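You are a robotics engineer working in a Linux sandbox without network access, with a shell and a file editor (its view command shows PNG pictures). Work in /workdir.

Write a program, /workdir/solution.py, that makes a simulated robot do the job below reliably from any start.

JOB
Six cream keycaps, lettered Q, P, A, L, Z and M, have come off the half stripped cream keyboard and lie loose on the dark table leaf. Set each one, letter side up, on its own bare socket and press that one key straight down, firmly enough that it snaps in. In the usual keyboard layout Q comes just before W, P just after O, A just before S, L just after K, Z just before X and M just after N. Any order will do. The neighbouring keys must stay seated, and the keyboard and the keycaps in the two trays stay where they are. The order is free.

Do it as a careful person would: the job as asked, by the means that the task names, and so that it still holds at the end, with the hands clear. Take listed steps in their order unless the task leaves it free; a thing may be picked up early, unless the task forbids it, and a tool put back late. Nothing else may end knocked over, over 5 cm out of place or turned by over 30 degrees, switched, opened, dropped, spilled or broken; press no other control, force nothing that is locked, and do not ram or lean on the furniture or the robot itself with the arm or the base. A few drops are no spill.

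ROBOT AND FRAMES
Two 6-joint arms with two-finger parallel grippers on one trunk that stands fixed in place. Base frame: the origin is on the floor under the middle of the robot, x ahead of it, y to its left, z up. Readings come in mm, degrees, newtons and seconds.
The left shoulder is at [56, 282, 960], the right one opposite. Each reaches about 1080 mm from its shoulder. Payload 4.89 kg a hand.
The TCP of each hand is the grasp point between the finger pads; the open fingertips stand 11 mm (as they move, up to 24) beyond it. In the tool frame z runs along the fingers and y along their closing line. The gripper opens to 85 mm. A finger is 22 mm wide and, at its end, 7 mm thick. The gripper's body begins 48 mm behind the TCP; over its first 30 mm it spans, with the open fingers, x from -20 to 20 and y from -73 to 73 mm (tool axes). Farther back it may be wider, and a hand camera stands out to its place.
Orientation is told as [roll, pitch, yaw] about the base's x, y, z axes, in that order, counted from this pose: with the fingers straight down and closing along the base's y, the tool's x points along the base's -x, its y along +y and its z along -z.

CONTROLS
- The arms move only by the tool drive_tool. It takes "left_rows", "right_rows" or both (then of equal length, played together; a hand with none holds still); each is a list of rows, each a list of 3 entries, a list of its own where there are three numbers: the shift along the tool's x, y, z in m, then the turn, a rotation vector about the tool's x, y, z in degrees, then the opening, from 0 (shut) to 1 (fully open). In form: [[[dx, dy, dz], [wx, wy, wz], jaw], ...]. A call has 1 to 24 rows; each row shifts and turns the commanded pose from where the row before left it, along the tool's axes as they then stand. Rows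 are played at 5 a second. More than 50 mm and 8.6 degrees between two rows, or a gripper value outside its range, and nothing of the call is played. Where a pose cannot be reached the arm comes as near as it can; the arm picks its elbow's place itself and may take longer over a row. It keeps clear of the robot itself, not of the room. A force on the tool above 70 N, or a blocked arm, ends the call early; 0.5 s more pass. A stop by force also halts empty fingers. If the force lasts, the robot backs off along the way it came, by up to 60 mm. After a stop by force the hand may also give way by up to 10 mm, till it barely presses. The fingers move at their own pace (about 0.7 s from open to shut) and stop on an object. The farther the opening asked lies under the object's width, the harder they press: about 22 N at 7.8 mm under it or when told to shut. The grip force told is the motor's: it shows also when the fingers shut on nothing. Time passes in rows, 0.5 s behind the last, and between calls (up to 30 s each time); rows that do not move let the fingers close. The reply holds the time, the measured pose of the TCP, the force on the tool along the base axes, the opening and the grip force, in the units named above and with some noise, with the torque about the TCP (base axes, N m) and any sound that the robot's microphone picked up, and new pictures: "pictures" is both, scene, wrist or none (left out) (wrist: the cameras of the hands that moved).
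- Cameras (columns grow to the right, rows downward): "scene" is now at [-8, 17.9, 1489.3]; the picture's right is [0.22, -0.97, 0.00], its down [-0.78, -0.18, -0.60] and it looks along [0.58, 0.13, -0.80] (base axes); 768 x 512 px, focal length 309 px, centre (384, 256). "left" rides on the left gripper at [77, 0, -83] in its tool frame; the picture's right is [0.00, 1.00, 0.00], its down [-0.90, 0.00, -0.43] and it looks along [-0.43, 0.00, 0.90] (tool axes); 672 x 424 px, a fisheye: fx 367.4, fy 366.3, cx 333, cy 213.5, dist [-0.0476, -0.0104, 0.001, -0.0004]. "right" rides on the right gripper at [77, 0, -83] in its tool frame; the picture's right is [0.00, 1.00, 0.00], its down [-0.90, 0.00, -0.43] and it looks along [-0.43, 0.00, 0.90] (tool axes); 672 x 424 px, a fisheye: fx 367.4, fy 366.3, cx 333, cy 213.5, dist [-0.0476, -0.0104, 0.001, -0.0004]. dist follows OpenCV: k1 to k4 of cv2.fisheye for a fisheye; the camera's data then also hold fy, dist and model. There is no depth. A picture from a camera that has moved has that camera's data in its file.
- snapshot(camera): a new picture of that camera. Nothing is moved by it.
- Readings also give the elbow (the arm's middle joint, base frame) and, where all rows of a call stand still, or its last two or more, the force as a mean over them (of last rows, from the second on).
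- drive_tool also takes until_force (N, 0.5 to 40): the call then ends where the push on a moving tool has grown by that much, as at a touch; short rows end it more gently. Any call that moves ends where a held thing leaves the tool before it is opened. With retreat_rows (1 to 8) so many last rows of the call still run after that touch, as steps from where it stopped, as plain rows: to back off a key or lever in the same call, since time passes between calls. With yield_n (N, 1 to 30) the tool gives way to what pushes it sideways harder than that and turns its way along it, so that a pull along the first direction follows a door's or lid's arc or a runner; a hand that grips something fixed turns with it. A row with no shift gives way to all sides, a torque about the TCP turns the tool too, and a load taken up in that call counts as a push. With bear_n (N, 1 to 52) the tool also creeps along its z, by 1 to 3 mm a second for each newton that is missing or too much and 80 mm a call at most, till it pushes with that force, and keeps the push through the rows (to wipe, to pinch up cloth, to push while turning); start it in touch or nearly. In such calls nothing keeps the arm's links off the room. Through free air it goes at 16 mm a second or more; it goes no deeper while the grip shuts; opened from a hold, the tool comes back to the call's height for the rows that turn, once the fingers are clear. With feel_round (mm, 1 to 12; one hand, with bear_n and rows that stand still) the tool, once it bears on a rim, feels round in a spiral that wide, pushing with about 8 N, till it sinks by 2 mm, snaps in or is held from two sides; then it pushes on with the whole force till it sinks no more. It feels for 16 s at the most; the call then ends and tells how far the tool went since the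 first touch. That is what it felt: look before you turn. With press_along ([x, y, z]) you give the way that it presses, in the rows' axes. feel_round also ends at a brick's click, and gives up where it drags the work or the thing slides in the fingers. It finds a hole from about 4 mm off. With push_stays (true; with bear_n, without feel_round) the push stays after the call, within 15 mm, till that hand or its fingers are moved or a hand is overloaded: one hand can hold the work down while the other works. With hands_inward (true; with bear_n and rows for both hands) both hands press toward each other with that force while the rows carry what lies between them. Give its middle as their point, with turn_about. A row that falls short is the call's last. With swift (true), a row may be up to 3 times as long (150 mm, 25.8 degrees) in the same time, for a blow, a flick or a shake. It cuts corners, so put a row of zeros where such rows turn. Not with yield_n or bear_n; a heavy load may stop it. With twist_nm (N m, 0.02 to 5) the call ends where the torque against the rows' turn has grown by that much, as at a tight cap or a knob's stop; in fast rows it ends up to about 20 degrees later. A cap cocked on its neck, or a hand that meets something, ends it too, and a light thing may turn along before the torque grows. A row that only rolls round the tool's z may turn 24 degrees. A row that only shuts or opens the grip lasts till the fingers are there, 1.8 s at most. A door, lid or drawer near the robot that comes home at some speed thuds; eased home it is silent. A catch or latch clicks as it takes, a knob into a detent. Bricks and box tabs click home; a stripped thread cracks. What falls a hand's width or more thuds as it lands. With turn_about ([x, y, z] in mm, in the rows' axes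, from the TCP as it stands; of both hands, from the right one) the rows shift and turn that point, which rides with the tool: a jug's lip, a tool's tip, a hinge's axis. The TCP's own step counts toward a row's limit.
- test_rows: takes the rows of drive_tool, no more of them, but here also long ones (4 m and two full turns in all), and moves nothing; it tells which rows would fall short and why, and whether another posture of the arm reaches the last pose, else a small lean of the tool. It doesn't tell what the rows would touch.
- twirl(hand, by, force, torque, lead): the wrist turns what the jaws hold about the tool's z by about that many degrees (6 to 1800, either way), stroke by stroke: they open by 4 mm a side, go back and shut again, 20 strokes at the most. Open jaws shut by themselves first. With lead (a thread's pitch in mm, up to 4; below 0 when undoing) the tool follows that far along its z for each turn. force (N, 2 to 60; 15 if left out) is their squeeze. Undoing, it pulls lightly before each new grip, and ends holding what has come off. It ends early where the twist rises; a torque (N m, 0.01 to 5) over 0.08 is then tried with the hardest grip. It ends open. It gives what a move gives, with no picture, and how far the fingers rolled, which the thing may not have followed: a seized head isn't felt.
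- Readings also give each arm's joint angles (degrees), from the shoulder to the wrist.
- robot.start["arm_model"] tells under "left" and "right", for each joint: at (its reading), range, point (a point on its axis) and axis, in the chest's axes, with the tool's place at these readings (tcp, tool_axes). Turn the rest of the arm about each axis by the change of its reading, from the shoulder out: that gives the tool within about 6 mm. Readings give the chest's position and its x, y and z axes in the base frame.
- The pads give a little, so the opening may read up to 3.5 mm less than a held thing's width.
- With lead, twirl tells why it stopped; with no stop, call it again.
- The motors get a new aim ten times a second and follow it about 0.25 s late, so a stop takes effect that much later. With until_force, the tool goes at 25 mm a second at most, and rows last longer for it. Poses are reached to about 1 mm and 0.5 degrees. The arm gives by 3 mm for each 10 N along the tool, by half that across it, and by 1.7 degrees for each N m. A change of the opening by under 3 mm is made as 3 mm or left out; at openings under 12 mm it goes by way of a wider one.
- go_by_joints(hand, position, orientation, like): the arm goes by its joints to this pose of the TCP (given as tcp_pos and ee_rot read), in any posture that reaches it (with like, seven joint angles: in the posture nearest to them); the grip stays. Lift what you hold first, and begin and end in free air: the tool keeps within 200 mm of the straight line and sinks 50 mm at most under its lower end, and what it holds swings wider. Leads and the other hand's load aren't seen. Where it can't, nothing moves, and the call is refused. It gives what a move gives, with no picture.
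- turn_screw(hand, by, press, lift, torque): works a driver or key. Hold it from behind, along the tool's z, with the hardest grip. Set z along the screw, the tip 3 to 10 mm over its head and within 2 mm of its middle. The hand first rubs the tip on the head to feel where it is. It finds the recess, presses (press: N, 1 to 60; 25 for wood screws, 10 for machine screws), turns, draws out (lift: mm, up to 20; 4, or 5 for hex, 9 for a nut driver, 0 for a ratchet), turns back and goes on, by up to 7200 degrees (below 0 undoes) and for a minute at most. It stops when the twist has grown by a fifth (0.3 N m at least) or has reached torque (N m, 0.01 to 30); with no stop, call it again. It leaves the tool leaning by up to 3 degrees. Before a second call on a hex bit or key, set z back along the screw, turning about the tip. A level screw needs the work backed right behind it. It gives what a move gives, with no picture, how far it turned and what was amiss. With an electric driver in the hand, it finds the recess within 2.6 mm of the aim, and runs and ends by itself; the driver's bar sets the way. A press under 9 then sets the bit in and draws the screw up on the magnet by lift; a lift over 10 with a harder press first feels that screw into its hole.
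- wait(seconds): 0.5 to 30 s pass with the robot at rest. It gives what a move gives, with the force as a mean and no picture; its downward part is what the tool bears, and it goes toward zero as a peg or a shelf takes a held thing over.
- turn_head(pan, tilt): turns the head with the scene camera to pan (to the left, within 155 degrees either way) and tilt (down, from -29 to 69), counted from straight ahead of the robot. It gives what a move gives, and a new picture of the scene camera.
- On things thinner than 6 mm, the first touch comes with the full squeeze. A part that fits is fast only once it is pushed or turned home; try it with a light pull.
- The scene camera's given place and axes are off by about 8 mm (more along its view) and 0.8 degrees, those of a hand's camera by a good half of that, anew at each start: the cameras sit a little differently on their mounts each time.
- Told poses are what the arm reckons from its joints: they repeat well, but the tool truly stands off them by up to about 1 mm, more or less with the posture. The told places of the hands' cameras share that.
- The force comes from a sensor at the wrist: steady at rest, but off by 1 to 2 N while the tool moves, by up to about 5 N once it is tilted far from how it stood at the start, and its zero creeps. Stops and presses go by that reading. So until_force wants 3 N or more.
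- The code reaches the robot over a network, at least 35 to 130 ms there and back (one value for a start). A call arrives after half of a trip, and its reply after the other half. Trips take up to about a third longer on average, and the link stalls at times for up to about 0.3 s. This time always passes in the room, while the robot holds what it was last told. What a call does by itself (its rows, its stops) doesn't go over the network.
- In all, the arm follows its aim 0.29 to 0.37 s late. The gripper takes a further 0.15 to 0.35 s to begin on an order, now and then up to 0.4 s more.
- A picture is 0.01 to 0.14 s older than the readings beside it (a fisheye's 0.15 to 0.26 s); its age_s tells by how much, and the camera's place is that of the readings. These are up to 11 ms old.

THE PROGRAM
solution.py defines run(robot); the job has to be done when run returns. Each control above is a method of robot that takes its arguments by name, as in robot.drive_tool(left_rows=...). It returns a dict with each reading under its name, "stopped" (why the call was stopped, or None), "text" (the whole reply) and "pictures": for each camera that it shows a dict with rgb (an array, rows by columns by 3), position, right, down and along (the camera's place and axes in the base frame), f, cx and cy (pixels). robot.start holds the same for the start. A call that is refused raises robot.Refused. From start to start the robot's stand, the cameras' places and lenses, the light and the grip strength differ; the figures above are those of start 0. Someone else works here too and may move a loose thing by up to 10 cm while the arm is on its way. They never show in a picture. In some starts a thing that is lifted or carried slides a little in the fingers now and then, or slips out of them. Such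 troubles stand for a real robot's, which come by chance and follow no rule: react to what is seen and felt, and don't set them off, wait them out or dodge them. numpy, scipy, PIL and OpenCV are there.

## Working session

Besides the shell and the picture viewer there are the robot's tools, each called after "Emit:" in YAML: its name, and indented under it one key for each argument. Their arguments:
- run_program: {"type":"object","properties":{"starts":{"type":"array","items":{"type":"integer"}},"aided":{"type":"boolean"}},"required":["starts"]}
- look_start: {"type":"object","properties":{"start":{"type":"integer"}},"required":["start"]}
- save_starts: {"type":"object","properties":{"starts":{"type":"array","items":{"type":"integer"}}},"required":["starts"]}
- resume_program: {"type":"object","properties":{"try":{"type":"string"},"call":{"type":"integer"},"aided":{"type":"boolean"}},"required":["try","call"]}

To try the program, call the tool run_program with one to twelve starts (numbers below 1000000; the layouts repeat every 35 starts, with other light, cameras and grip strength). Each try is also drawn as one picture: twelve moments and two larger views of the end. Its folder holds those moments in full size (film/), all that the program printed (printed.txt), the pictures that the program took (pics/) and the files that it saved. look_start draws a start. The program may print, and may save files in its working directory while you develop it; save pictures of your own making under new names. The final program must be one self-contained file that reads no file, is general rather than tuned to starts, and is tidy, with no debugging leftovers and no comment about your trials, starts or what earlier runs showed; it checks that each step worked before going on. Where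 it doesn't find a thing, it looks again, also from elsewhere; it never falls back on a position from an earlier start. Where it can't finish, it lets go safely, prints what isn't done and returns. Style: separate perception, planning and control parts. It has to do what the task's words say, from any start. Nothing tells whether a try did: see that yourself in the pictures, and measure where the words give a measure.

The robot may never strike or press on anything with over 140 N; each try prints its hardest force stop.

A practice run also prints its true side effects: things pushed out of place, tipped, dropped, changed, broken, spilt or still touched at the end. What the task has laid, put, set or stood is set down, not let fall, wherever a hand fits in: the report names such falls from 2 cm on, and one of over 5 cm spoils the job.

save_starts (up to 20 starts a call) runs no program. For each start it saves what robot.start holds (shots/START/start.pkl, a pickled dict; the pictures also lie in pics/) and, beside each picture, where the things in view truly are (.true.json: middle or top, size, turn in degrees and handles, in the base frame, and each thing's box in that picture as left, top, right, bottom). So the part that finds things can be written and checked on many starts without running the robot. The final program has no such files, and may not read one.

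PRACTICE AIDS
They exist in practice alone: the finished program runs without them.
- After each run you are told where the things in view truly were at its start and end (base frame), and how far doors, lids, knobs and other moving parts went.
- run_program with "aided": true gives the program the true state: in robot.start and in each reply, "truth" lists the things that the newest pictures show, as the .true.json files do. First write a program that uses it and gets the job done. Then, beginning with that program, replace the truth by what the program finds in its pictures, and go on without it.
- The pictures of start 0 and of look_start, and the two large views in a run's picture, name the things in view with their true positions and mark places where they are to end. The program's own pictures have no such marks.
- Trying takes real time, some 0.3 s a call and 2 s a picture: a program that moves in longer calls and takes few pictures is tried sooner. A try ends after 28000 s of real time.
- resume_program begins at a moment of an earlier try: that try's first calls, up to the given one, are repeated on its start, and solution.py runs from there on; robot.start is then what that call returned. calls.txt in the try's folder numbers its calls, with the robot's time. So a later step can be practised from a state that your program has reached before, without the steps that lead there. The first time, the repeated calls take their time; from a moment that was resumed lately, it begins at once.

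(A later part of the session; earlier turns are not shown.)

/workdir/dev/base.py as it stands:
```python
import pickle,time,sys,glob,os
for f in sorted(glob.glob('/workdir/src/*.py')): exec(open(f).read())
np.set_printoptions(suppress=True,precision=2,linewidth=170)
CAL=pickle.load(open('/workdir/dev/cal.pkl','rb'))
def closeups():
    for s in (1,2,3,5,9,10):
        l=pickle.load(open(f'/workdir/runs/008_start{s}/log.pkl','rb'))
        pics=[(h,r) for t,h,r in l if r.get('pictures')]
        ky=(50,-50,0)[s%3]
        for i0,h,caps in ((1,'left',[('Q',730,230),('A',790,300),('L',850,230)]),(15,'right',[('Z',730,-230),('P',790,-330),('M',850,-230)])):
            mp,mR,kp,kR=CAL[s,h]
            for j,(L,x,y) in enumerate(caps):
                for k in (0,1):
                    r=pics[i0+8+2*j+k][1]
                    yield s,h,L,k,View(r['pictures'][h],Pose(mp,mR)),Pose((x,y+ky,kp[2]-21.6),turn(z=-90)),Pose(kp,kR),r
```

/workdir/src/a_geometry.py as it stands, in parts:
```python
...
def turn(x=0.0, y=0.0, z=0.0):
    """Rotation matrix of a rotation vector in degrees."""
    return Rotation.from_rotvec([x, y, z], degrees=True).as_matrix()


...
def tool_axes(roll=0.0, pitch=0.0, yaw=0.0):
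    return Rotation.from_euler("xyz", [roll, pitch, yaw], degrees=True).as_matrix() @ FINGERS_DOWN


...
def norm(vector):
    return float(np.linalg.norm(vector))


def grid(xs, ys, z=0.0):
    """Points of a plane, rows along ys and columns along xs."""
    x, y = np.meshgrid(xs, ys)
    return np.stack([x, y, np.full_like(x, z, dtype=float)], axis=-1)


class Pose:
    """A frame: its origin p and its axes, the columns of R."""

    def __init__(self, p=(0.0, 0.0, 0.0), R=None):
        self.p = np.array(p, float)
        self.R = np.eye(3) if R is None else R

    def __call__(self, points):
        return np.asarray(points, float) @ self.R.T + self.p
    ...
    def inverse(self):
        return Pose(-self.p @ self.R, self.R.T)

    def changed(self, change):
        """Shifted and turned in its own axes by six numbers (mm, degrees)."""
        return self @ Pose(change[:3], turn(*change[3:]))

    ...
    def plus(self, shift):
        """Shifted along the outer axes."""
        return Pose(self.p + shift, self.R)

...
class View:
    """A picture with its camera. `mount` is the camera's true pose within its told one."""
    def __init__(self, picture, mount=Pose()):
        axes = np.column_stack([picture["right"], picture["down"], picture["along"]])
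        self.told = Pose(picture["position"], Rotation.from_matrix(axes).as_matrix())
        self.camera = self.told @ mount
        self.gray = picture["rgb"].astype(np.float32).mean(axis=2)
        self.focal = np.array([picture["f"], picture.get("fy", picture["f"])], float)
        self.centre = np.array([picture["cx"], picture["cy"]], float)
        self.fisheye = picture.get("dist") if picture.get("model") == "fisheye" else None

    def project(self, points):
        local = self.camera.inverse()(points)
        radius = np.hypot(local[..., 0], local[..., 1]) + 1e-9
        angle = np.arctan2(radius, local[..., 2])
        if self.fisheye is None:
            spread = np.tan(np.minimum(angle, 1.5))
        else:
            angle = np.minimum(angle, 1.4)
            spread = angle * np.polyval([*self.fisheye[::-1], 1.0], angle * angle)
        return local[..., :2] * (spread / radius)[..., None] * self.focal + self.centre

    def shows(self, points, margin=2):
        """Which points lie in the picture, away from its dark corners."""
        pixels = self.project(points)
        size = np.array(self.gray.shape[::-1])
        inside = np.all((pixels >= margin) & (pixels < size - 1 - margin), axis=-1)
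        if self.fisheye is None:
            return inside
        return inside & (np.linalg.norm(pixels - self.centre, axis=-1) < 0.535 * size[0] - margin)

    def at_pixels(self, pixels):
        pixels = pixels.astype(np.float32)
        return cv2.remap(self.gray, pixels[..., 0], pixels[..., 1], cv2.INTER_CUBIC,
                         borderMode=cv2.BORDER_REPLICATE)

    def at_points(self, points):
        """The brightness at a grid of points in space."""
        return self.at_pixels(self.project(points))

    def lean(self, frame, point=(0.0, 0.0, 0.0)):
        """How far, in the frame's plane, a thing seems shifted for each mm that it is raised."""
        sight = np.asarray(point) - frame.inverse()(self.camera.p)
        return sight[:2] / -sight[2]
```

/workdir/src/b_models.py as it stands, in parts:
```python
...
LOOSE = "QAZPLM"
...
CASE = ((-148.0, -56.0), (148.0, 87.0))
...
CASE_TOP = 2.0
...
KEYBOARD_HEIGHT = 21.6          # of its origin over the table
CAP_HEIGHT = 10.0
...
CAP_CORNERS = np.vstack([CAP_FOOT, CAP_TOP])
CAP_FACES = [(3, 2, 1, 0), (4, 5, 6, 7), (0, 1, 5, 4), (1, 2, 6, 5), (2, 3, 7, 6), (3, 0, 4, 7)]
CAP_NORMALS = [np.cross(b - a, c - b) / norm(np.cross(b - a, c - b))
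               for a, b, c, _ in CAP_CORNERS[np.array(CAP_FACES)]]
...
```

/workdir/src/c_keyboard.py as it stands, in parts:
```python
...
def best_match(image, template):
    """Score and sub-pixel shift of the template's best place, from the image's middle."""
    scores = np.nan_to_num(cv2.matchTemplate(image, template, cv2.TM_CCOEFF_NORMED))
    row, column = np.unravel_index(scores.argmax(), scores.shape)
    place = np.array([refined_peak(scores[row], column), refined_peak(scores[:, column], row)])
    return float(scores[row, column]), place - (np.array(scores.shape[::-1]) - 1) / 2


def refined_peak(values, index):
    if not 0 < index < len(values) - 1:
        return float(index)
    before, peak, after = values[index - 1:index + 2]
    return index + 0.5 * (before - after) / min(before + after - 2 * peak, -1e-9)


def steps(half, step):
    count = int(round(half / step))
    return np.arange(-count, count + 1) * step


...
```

```bash
cd /workdir && python - <<'EOF'
s=open('src/a_geometry.py').read()
s=s.replace('''        self.fisheye = picture.get("dist") if picture.get("model") == "fisheye" else None
''','''        self.fisheye = picture.get("dist") if picture.get("model") == "fisheye" else None
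        self.hidden = np.zeros(self.gray.shape, np.uint8)

    def hide(self, corners):
        """Leave out the part of the picture that a body with these corners covers."""
        edges = corners[:, None] + np.linspace(0, 1, 5)[:, None, None, None] * (
            corners[None] - corners[:, None])
        outline = self.project(edges.reshape(-1, 3)).round().astype(np.int32)
        cv2.fillConvexPoly(self.hidden, cv2.convexHull(outline), 1)
        cv2.polylines(self.hidden, [cv2.convexHull(outline)], True, 1, 3)
''')
s=s.replace('''        """Which points lie in the picture, away from its dark corners."""''','''        """Which points lie in the picture, not hidden and away from its dark corners."""''')
s=s.replace('''        if self.fisheye is None:
            return inside
        return inside & (np.linalg.norm(pixels - self.centre, axis=-1) < 0.535 * size[0] - margin)
''','''        if self.fisheye is not None:
            inside &= np.linalg.norm(pixels - self.centre, axis=-1) < 0.535 * size[0] - margin
        nearest = np.clip(pixels.round(), 0, size - 1).astype(int)
        return inside & (self.hidden[nearest[..., 1], nearest[..., 0]] == 0)
''')
s=s.replace('''class Pose:''','''def box(xs, ys, zs):
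    """The corners of a box."""
    return np.array([[x, y, z] for x in xs for y in ys for z in zs], float)


class Pose:''')
open('src/a_geometry.py','w').write(s)
s=open('src/b_models.py').read()
s=s.rstrip('\n')+'''

LETTER_MIDDLE = np.array([-2.4, 3.4, CAP_HEIGHT])
LETTER_STROKES = {
    "Q": [[(-2.4, 2.1), (-1.2, 2.5), (-0.6, 3.7), (-0.9, 5.1), (-2.4, 5.8), (-3.8, 5.1),
           (-4.1, 3.7), (-3.5, 2.5), (-2.4, 2.1), (-1.9, 1.2), (-1.3, 1.0)]],
    "A": [[(-4.3, 1.3), (-2.4, 5.9), (-0.5, 1.3)], [(-3.7, 2.6), (-1.1, 2.6)]],
    "Z": [[(-3.8, 5.8), (-0.9, 5.8), (-4.0, 1.1), (-0.8, 1.1)]],
    "P": [[(-3.9, 1.3), (-3.9, 5.8), (-1.4, 5.8), (-0.4, 4.6), (-1.1, 3.1), (-3.9, 2.9)]],
    "L": [[(-3.8, 5.7), (-3.8, 1.1), (-0.9, 1.1)]],
    "M": [[(-4.3, 1.6), (-4.1, 5.3), (-2.4, 1.6), (-0.6, 5.3), (-0.5, 1.6)]],
}

FULL_OPENING = 85.0
FINGER_WIDTH = 22.0
FINGER_THICKNESS = 6.5


def tip_reach(opening):
    """How far the fingertips stand beyond the TCP."""
    return 24.4 - (opening - 13.0) ** 2 / 390


def finger_parts(opening):
    """Corners, in the tool's frame, of the pad, the back and the links of each finger."""
    tip, inner, half = tip_reach(opening), opening / 2, FINGER_WIDTH / 2
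    pad = box((-half, half), (inner, inner + FINGER_THICKNESS), (tip - 38, tip))
    back = np.vstack([box((-8, 8), (inner + 5, inner + 9), (tip - 3,)),
                      box((-8, 8), (inner + 5, inner + 16), (tip - 38,))])
    links = np.vstack([box((-14, 14), (inner + 1, inner + 32), (tip - 36,)),
                       box((-20, 20), (10, 73), (-55,))])
    return [part * (1, side, 1) for part in (pad, back, links) for side in (1, -1)]
'''
open('src/b_models.py','w').write(s)
s=open('src/c_keyboard.py').read()
s=s.replace("    return index + 0.5 * (before - after) / min(before + after - 2 * peak, -1e-9)","    return index + np.clip(0.5 * (before - after) / min(before + after - 2 * peak, -1e-9), -1, 1)")
open('src/c_keyboard.py','w').write(s)
EOF
cat > src/d_caps.py <<'EOF'
# ---------------------------------------------------------------------------------------------
# Perception: the keycaps
# ---------------------------------------------------------------------------------------------

LETTER_STEP = 0.2
LEGIBLE = 0.75                  # the least match with a letter's template that counts as read


@dataclass
class Cap:
    """A keycap as seen: where it is, its letter if read, and the share of its edges that fit."""
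    pose: Pose
    letter: str = None
    support: float = 0.0


@lru_cache(maxsize=None)
def letter_template(letter):
    points = grid(steps(3.2, LETTER_STEP), steps(3.2, LETTER_STEP))[..., :2] + LETTER_MIDDLE[:2]
    distance = np.full(points.shape[:2], np.inf)
    for stroke in map(np.array, LETTER_STROKES[letter]):
        for begin, run in zip(stroke, np.diff(stroke, axis=0)):
            share = np.clip((points - begin) @ run / (run @ run), 0, 1)[..., None]
            distance = np.minimum(distance, np.linalg.norm(points - begin - share * run, axis=-1))
    return -np.exp(-2 * distance ** 2).astype(np.float32)


def match_letter(view, pose, letter, reach):
    """How well the letter shows on a cap near this pose, and the cap's shift that fits best."""
    span = steps(3.2 + reach, LETTER_STEP)
    image = view.at_points(pose(grid(span, span) + LETTER_MIDDLE))
    score, shift = best_match(image, letter_template(letter))
    return score, np.append(shift * LETTER_STEP, 0.0)


def read_letter(view, pose):
    """(score, letter, pose) of the best reading of a cap that may be turned by quarters."""
    turned = [pose @ Pose(R=turn(z=angle)) for angle in (0, 90, 180, 270)]
    return max(((match_letter(view, each, letter, 1.4)[0], letter, each)
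                for each in turned for letter in LOOSE), key=lambda reading: reading[0])


def visible_edges(view, pose):
    """The cap's edges that face the camera, as pairs of corner numbers."""
    camera = pose.inverse()(view.camera.p)
    edges = set()
    for face, normal in zip(CAP_FACES, CAP_NORMALS):
        sight = camera - CAP_CORNERS[face[0]]
        if normal @ sight > 0.08 * norm(sight):
            edges |= {tuple(sorted(pair)) for pair in zip(face, face[1:] + face[:1])}
    return sorted(edges)


def find_edges(view, pose, reach):
    """For pieces of the cap's edges: (point on the cap, pixel found, normal, weight)."""
    offsets = steps(reach + 1, 0.25)
    nearness = np.exp(-0.5 * (offsets[3:-3] / reach) ** 2)
    found = []
    for first, second in visible_edges(view, pose):
        for begin in (0.15, 0.5):
            shares = np.linspace(begin, begin + 0.35, 9)[:, None]
            points = CAP_CORNERS[first] * (1 - shares) + CAP_CORNERS[second] * shares
            pixels = view.project(pose(points))
            run = pixels[-1] - pixels[0]
            if norm(run) < 2.5 or not view.shows(pose(points)).all():
                continue
            normal = np.array([-run[1], run[0]]) / norm(run)
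            profile = view.at_pixels(pixels[:, None] + offsets[:, None] * normal).mean(axis=0)
            slope = np.abs(profile[6:] - profile[:-6])
            peaks = np.append(np.insert((slope[1:-1] >= slope[:-2]) & (slope[1:-1] > slope[2:]),
                                        0, False), False)
            index = np.argmax(np.sqrt(slope) * nearness * peaks)
            offset = offsets[3] + 0.25 * refined_peak(slope, index)
            weight = min(slope[index] / 20, 1.0) * peaks[index]
            found.append((points[4], pixels[4] + offset * normal, normal, weight))
    return found


def fit_cap(view, guess, slack, letter=None, reaches=(4, 2.5, 2)):
    """The cap that best fits its edges and its letter. `slack` tells, for the six numbers of a
    change of the guess, how far each may be off."""
    pose, support, mark = guess, 0.0, None
    for reach in reaches:
        edges = find_edges(view, pose, reach)
        if len(edges) < 4:
            return Cap(guess)
        points, pixels, normals, weights = map(np.array, zip(*edges))
        if letter:
            score, shift = match_letter(view, pose, letter, 0.4 * reach)
            mark = view.project(pose(LETTER_MIDDLE + shift)) if score > LEGIBLE else None

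        def misses(moved):
            return np.sum((view.project(moved(points)) - pixels) * normals, axis=1)

        def errors(change):
            moved = guess.changed(change * slack)
            off_mark = [] if mark is None else 3 * (view.project(moved(LETTER_MIDDLE)) - mark)
            return np.concatenate([weights * misses(moved), off_mark, 0.4 * change])

        fit = least_squares(errors, np.zeros(6), loss="soft_l1", f_scale=0.5)
        pose = guess.changed(fit.x * slack)
        support = float(np.mean(weights * (np.abs(misses(pose)) < 1.0)))
    return Cap(pose, None if mark is None else letter, support)


def keyboard_cover(view, keyboard, plane, points):
    """Which of a grid of points in a plane the keyboard covers in this view."""
    (left, front), (right, back) = CASE
    corners = plane.inverse()(keyboard(box((left - 1, right + 1), (front - 1, back + 1),
                                           (CASE_TOP + 1, -KEYBOARD_HEIGHT))))
    corners[:, 2] = np.maximum(corners[:, 2], 0)
    outline = [corner[:2] + corner[2] * view.lean(plane, corner) for corner in corners]
    step = points[0, 1, 0] - points[0, 0, 0]
    outline = ((outline - points[0, 0, :2]) / step).round().astype(np.int32)
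    return cv2.fillConvexPoly(np.zeros(points.shape[:2], np.uint8), cv2.convexHull(outline), 1) > 0


def bright_on_table(view, keyboard, middle, half, step):
    """The table around a point, seen from above: its points, how much brighter than its
    surroundings each is, and the brightness of those surroundings."""
    plane, points = Pose(middle), grid(steps(half, step), steps(half, step))
    image = cv2.GaussianBlur(view.at_points(plane(points)), (0, 0), 0.7)
    image[~view.shows(plane(points)) | keyboard_cover(view, keyboard, plane, points)] = 255
    known = image < 255
    size = 2 * int(18 / step) + 1
    ground = cv2.dilate(cv2.erode(image, np.ones((size, size))), np.ones((size, size)))
    return plane(points), (image - ground) * known, ground


def spot_caps(view, keyboard, table, around, half=260):
    """Places on the dark table near a point where something like a cap shows."""
    points, bright, ground = bright_on_table(view, keyboard, (*around[:2], table), half, 1.0)
    strength = cv2.GaussianBlur(bright, (0, 0), 6)
    peaks = (strength == cv2.dilate(strength, np.ones((21, 21)))) & (strength > 45) & (ground < 130)
    order = np.argsort(-strength[peaks])
    return [np.append(point[:2] - 5 * view.lean(Pose(), point), table)
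            for point in points[peaks][order]]


def outline_template(view, pose, step):
    """The cap's outline on the table as this view shows it, around the pose's origin."""
    corners = pose(CAP_CORNERS) - pose.p
    outline = corners[:, :2] + corners[:, 2:] * view.lean(Pose(), pose.p)
    size = len(steps(22, step))
    outline = ((outline / step + size // 2) * 16).round().astype(np.int32)
    return cv2.fillConvexPoly(np.zeros((size, size), np.float32), cv2.convexHull(outline), 1, shift=4)


ON_TABLE = np.array([3.0, 3.0, 0.2, 0.1, 0.1, 10.0])


def see_loose_cap(view, keyboard, place, reach=14):
    """The upright cap on the table near a place, with its letter if that can be read, or None."""
    step = 0.5
    _, bright, _ = bright_on_table(view, keyboard, place, 22 + reach, step)
    if bright.max() < 50:
        return None
    shape = np.clip(bright / (0.45 * bright.max()), 0, 1)
    matches = []
    for angle in range(0, 90, 6):
        pose = Pose(place, turn(z=angle))
        score, shift = best_match(shape, outline_template(view, pose, step))
        matches.append((score, pose.plus(np.append(shift * step, 0))))
    score, pose = max(matches, key=lambda match: match[0])
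    if score < 0.6:
        return None
    cap = fit_cap(view, pose, ON_TABLE)
    score, letter, pose = read_letter(view, cap.pose)
    return fit_cap(view, pose, ON_TABLE, letter) if score > LEGIBLE else cap
EOF
python - <<'EOF'
s=open('/workdir/src/d_caps.py').read()
s=s.replace('''    image[~view.shows(plane(points)) | keyboard_cover(view, keyboard, plane, points)] = 255
    known = image < 255
''','''    known = view.shows(plane(points)) & ~keyboard_cover(view, keyboard, plane, points)
    image[~known] = 255
''')
open('/workdir/src/d_caps.py','w').write(s)
s=open('/workdir/dev/base.py').read()
s=s.replace("def closeups():","""def hview(r,h,mount):
    v=View(r['pictures'][h],mount);tool=Pose(r[h+'_tcp_pos'],tool_axes(*r[h+'_ee_rot']));v.tool=tool
    for part in finger_parts(r[h+'_opening']): v.hide(tool(part))
    return v
def show(v,pose=None,half=40,z=4,at=None):
    c=v.project(pose([0,0,5]) if at is None else at).astype(int);g=np.pad(v.gray,half,mode='edge');hd=np.pad(v.hidden,half)
    crop=cv2.resize(g[c[1]:c[1]+2*half,c[0]:c[0]+2*half],None,fx=z,fy=z,interpolation=cv2.INTER_CUBIC)
    crop=cv2.cvtColor(np.clip(crop,0,255).astype(np.uint8),cv2.COLOR_GRAY2BGR)
    m=cv2.resize(hd[c[1]:c[1]+2*half,c[0]:c[0]+2*half],None,fx=z,fy=z,interpolation=0)>0;crop[m,0]=np.minimum(crop[m,0].astype(int)+60,255)
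    if pose is not None:
        for q in v.project(pose(CAP_CORNERS)): cv2.circle(crop,tuple(((q-c+half+.5)*z-.5).round().astype(int)),2,(0,0,255),-1)
    return crop[::-1,::-1].copy()
def sheet(ims,cols,out='/workdir/dev/m.png'):
    ims=list(ims)
    while len(ims)%cols: ims.append(np.zeros_like(ims[0]))
    cv2.imwrite(out,np.vstack([np.hstack(ims[i:i+cols]) for i in range(0,len(ims),cols)]))
def closeups():""").replace("View(r['pictures'][h],Pose(mp,mR))","hview(r,h,Pose(mp,mR))")
open('/workdir/dev/base.py','w').write(s)
EOF
cat > dev/t9.py <<'EOF'
exec(open('dev/base.py').read())
ims=[]
for s,h,L,k,v,g,kb,r in closeups():
    t0=time.time();c=see_loose_cap(v,kb,g.p+[4,-3,0])
    if c is None: print(s,L,k,'NONE');continue
    sc=sorted([(round(match_letter(v,c.pose@Pose(R=turn(z=a)),l,1.4)[0],2),l) for a in (0,90,180,270) for l in LOOSE])[::-1]
    print(s,L,c.letter,(c.pose.p-g.p)[:2].round(1),round(c.pose.heading+90,1),round(c.support,2),sc[0][0],sc[1][0],end=' | ' if not(k==1) else '\n')
print(time.time()-t0)
for s in (1,2,3,5,9,10):
    l=pickle.load(open(f'runs/008_start{s}/log.pkl','rb'));pics=[(h,r) for t,h,r in l if r.get('pictures')]
    for i0,h in ((1,'left'),(15,'right')):
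        mp,mR,kp,kR=CAL[s,h]
        for i in (0,7):
            v=hview(pics[i0+i][1],h,Pose(mp,mR));t0=time.time()
            print(s,h,i,[(p[:2]-[0,(50,-50,0)[s%3]]).round().astype(int).tolist() for p in spot_caps(v,Pose(kp,kR),kp[2]-21.6,v.tool.p,400)],round(time.time()-t0,1))
        if s==1:
            for i in (0,9):
                v=hview(pics[i0+i][1],h,Pose(mp,mR));im=pics[i0+i][1]['pictures'][h]['rgb'][...,::-1].copy();im[v.hidden>0,0]=160;ims.append(im[::-1,::-1])
sheet(ims,2)
EOF
python dev/t9.py
```

```text
1 Q Q [0.6 1.1] -0.4 0.87 0.95 0.67 | 1 Q Q [1.2 1.2] 0.1 0.79 0.97 0.71
1 A A [1.  1.2] -0.3 0.9 0.98 0.61 | 1 A A [1.  1.3] -0.1 0.85 0.97 0.61
1 L L [1.  1.4] -0.0 0.78 0.99 0.55 | 1 L L [0.9 1.3] -1.4 0.91 0.99 0.56
1 Z Z [-0.6 -0.5] -0.7 0.87 0.94 0.62 | 1 Z Z [-0.5 -0.7] -0.4 0.77 0.97 0.67
1 P P [-0.7 -0.7] -0.7 0.86 0.97 0.74 | 1 P P [-0.7 -0.6] -0.1 0.86 0.96 0.72
1 M M [-0.8 -0.7] -0.8 0.82 0.93 0.58 | 1 M M [-0.7 -0.7] -0.3 0.82 0.96 0.6
2 Q Q [-0.2 -0.6] -0.7 0.87 0.97 0.7 | 2 Q Q [-0.1 -0.3] -1.4 0.84 0.94 0.68
2 A A [-0.5 -0.8] -0.4 0.87 0.97 0.6 | 2 A A [-0.5 -0.6] -0.9 0.84 0.98 0.61
2 L L [-0.1 -0.1] -0.8 0.91 0.98 0.53 | 2 L L [-0.2 -0.4] -1.3 0.95 0.98 0.55
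2 Z Z [-1.4  0.4] -0.4 0.79 0.93 0.63 | 2 Z Z [-1.   0.5] -0.3 0.73 0.97 0.64
2 P P [-1.2  0.4] -0.5 0.87 0.95 0.68 | 2 P P [-0.7  0.7] -0.3 0.82 0.97 0.67
2 M M [-1.1  0.5] -0.0 0.82 0.94 0.66 | 2 M M [-0.8  0.5] -0.1 0.82 0.96 0.61
3 Q Q [-0.1 -0.4] -0.6 0.77 0.97 0.68 | 3 Q Q [ 0.3 -0.1] -0.3 0.77 0.94 0.68
3 A A [ 0.3 -0.1] -0.2 0.77 0.95 0.67 | 3 A A [ 0.3 -0.4] -0.3 0.73 0.98 0.61
3 L L [0.6 0. ] -0.6 0.83 0.99 0.53 | 3 L L [ 0.3 -0.2] -0.4 0.8 0.98 0.55
3 Z Z [ 0.4 -0.4] -2.0 0.77 0.93 0.65 | 3 Z Z [ 0.3 -0.7] -0.5 0.77 0.97 0.63
3 P P [ 0.5 -0.4] -0.8 0.82 0.91 0.59 | 3 P P [ 0.3 -0.6] 0.2 0.82 0.97 0.7
3 M M [ 0.4 -0.9] -0.3 0.77 0.94 0.64 | 3 M M [ 0.3 -0.7] -0.2 0.82 0.96 0.61
5 Q Q [ 0.1 -0.1] -0.9 0.73 0.94 0.7 | 5 Q Q [ 0.4 -0.1] -0.3 0.73 0.95 0.69
5 A A [ 0.2 -0.1] -0.8 0.82 0.98 0.61 | 5 A A [-0. -0.] -1.5 0.77 0.97 0.61
5 L L [0.1 0.1] -0.5 0.77 0.99 0.54 | 5 L L [ 0.2 -0. ] -0.5 0.78 0.98 0.53
5 Z Z [-0.2 -1.2] -0.6 0.87 0.95 0.63 | 5 Z Z [ 0.2 -1.1] -0.0 0.81 0.97 0.63
5 P P [-0.2 -1.3] -0.2 0.82 0.97 0.71 | 5 P P [-0.3 -1.1] -0.3 0.82 0.96 0.68
5 M M [ 0.1 -1.3] -0.7 0.82 0.95 0.66 | 5 M M [ 0.3 -1.1] -0.2 0.83 0.96 0.58
9 Q Q [ 0.1 -1. ] -0.4 0.77 0.93 0.7 | 9 Q Q [ 0.3 -0.9] -0.8 0.78 0.96 0.68
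9 A A [ 0.  -1.2] -0.4 0.82 0.97 0.61 | 9 A A [ 0.  -0.9] -0.3 0.77 0.97 0.64
9 L L [-0.4 -1.2] -0.5 0.86 0.98 0.57 | 9 L L [-0. -1.] -0.0 0.77 0.98 0.53
9 Z Z [ 0.2 -1.4] -0.5 0.72 0.96 0.63 | 9 Z Z [ 0.5 -1.1] -0.5 0.86 0.96 0.61
9 P P [-0.  -1.2] -0.9 0.88 0.96 0.71 | 9 P P [ 0.5 -1.3] -0.4 0.82 0.97 0.71
9 M M [ 0.3 -1.6] -0.4 0.83 0.94 0.56 | 9 M M [ 0.3 -1.3] -0.4 0.79 0.95 0.61
10 Q Q [0.7 0.1] -0.1 0.77 0.87 0.66 | 10 Q Q [0.6 0.1] -0.0 0.77 0.91 0.68
10 A A [ 0.5 -0.2] 0.3 0.78 0.93 0.59 | 10 A A [0.7 0. ] -0.2 0.86 0.95 0.56
10 L L [0.9 0. ] 0.3 0.86 0.98 0.51 | 10 L L [ 0.6 -0.1] -0.5 0.75 0.97 0.52
10 Z Z [-0.3 -1.8] -1.2 0.82 0.96 0.68 | 10 Z Z [ 0.1 -1.6] -0.6 0.83 0.97 0.67
10 P P [-0.3 -1.6] -0.5 0.83 0.94 0.66 | 10 P P [-0.5 -1.7] -0.2 0.78 0.97 0.68
10 M M [-0.4 -1.6] -0.5 0.84 0.95 0.7 | 10 M M [-0.4 -1.8] -0.4 0.83 0.97 0.65
0.09624052047729492
1 left 0 [[791, 300], [731, 229], [852, 230], [732, -233], [792, -334], [853, -233], [1177, -124], [860, 452], [1179, 244], [747, 452], [1166, -88], [1176, 138], [1192, 175], [1150, 124], [1150, 157]] 0.2
1 left 7 [[791, 301], [1211, 307], [853, 230], [1211, 396], [1197, 328], [732, 230], [1189, 408], [1170, 403], [1185, 287], [1181, 376], [1198, 357], [1152, 155], [1152, 214], [1152, 198], [1211, 178], [1211, 208], [1176, 136], [1189, 168], [1124, 251], [1211, 228], [1211, 148]] 0.1
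1 right 0 [[790, 301], [729, 229], [851, 230], [789, -334], [729, -233], [850, -233], [1174, -118], [1082, -342], [1192, -146], [1163, -73], [1192, -19]] 0.1
1 right 7 [[850, -232], [790, -332], [732, -232], [1200, -161], [1211, -179]] 0.1
2 left 0 [[790, 299], [730, 229], [851, 229], [728, -235], [849, -235], [787, -333], [885, 453], [1166, 240], [760, 453], [1191, 131], [1159, -79], [1158, -49], [1146, 192], [1146, 159], [1190, 172], [1147, 120], [1191, 198]] 0.1
2 left 7 [[789, 298], [1211, 302], [851, 228], [1211, 392], [729, 228], [1193, 324], [1185, 403], [1167, 398], [1181, 283], [1178, 373], [1211, 175], [1211, 365], [1211, 252], [1211, 195], [1185, 164], [1148, 204], [1147, 148], [1120, 248], [1171, 254]] 0.1
2 right 0 [[729, 229], [788, 300], [849, 230], [789, -334], [729, -232], [849, -232], [1174, -118], [1162, -80], [1183, -14]] 0.1
2 right 7 [[849, -231], [789, -330], [729, -231], [1207, -159], [1210, -178]] 0.1
3 left 0 [[791, 298], [731, 228], [852, 228], [730, -235], [850, -235], [789, -333], [735, 453], [887, 453], [765, 453], [1172, -118], [1163, -83], [1175, 135], [1151, 117], [1191, 131], [1150, 154], [1191, 172]] 0.1
3 left 7 [[791, 299], [1211, 303], [852, 228], [730, 229], [1196, 325], [1168, 398], [1179, 372], [1184, 283], [1173, 317], [1211, 391], [1198, 357], [1211, 175], [1152, 148], [1152, 125], [1152, 195], [1188, 164], [1174, 133], [1206, 203], [1211, 144], [1122, 248], [1170, 255], [1211, 253], [1211, 225], [986, 441]] 0.1
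3 right 0 [[791, 299], [731, 228], [852, 229], [791, -334], [731, -233], [853, -233], [1179, -118], [1191, -17], [1167, -79], [1191, 126], [1151, 104]] 0.1
3 right 7 [[851, -232], [731, -232], [791, -332], [1179, -90], [1201, -161], [1210, -88]] 0.1
5 left 0 [[790, 299], [730, 228], [852, 229], [731, -236], [851, -236], [884, 453], [766, 453], [790, -333], [1174, -123], [1192, 242], [1192, 173], [1192, 132], [1150, 124], [1176, 136], [1167, -95], [1161, -69], [1149, 157], [1148, 204], [1192, 201]] 0.1
5 left 7 [[790, 299], [1210, 305], [851, 229], [730, 229], [1210, 393], [1194, 326], [1169, 400], [1185, 405], [1183, 284], [1179, 374], [1210, 176], [1210, 365], [1151, 136], [1150, 206], [1175, 134], [1188, 166], [1203, 201], [1121, 248]] 0.1
5 right 0 [[790, 298], [731, 227], [850, 227], [790, -336], [730, -234], [850, -234], [1178, -122], [1191, 132], [1191, -19]] 0.2
5 right 7 [[850, -232], [789, -332], [731, -233], [1200, -162], [1210, -182]] 0.1
9 left 0 [[790, 297], [730, 228], [851, 228], [729, -235], [850, -235], [789, -333], [885, 453], [760, 453], [1174, -127], [813, 453], [1174, 135], [1164, -93], [1149, 124], [1147, 170], [1192, 173], [1160, -48], [1192, 199], [1158, 402]] 0.1
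9 left 7 [[790, 297], [1210, 302], [850, 228], [1195, 324], [1210, 393], [730, 228], [1183, 284], [1187, 404], [1168, 398], [1178, 372], [1210, 175], [1196, 353], [1176, 133], [1206, 198], [1150, 118], [1167, 352], [1210, 107], [1150, 211], [1188, 164], [1174, 252], [1210, 144], [1122, 248], [1210, 252]] 0.1
9 right 0 [[792, 299], [732, 228], [852, 228], [790, -336], [730, -234], [851, -235], [1177, -123], [1192, -145]] 0.1
9 right 7 [[850, -233], [731, -233], [791, -333], [1211, -185]] 0.1
10 left 0 [[790, 297], [730, 227], [851, 228], [731, -238], [853, -238], [884, 453], [771, 453], [1188, 242], [1175, -120], [1188, 132], [1148, 182], [1149, 204], [1191, 173], [788, -333], [1191, 201], [913, 243], [911, -257]] 0.1
10 left 7 [[1210, 394], [1210, 306], [790, 299], [1195, 325], [852, 228], [1187, 405], [731, 228], [1168, 401], [1178, 373], [1184, 284], [1199, 358], [1210, 176], [1153, 197], [1210, 200], [1189, 165], [1122, 248], [1210, 255], [1173, 134], [1210, 227], [1171, 229], [1210, 148]] 0.1
10 right 0 [[791, 296], [851, 226], [731, 226], [791, -337], [730, -235], [851, -235], [1176, -121], [1161, -69]] 0.1
10 right 7 [[850, -233], [730, -233], [791, -333], [1204, -162]] 0.1
```

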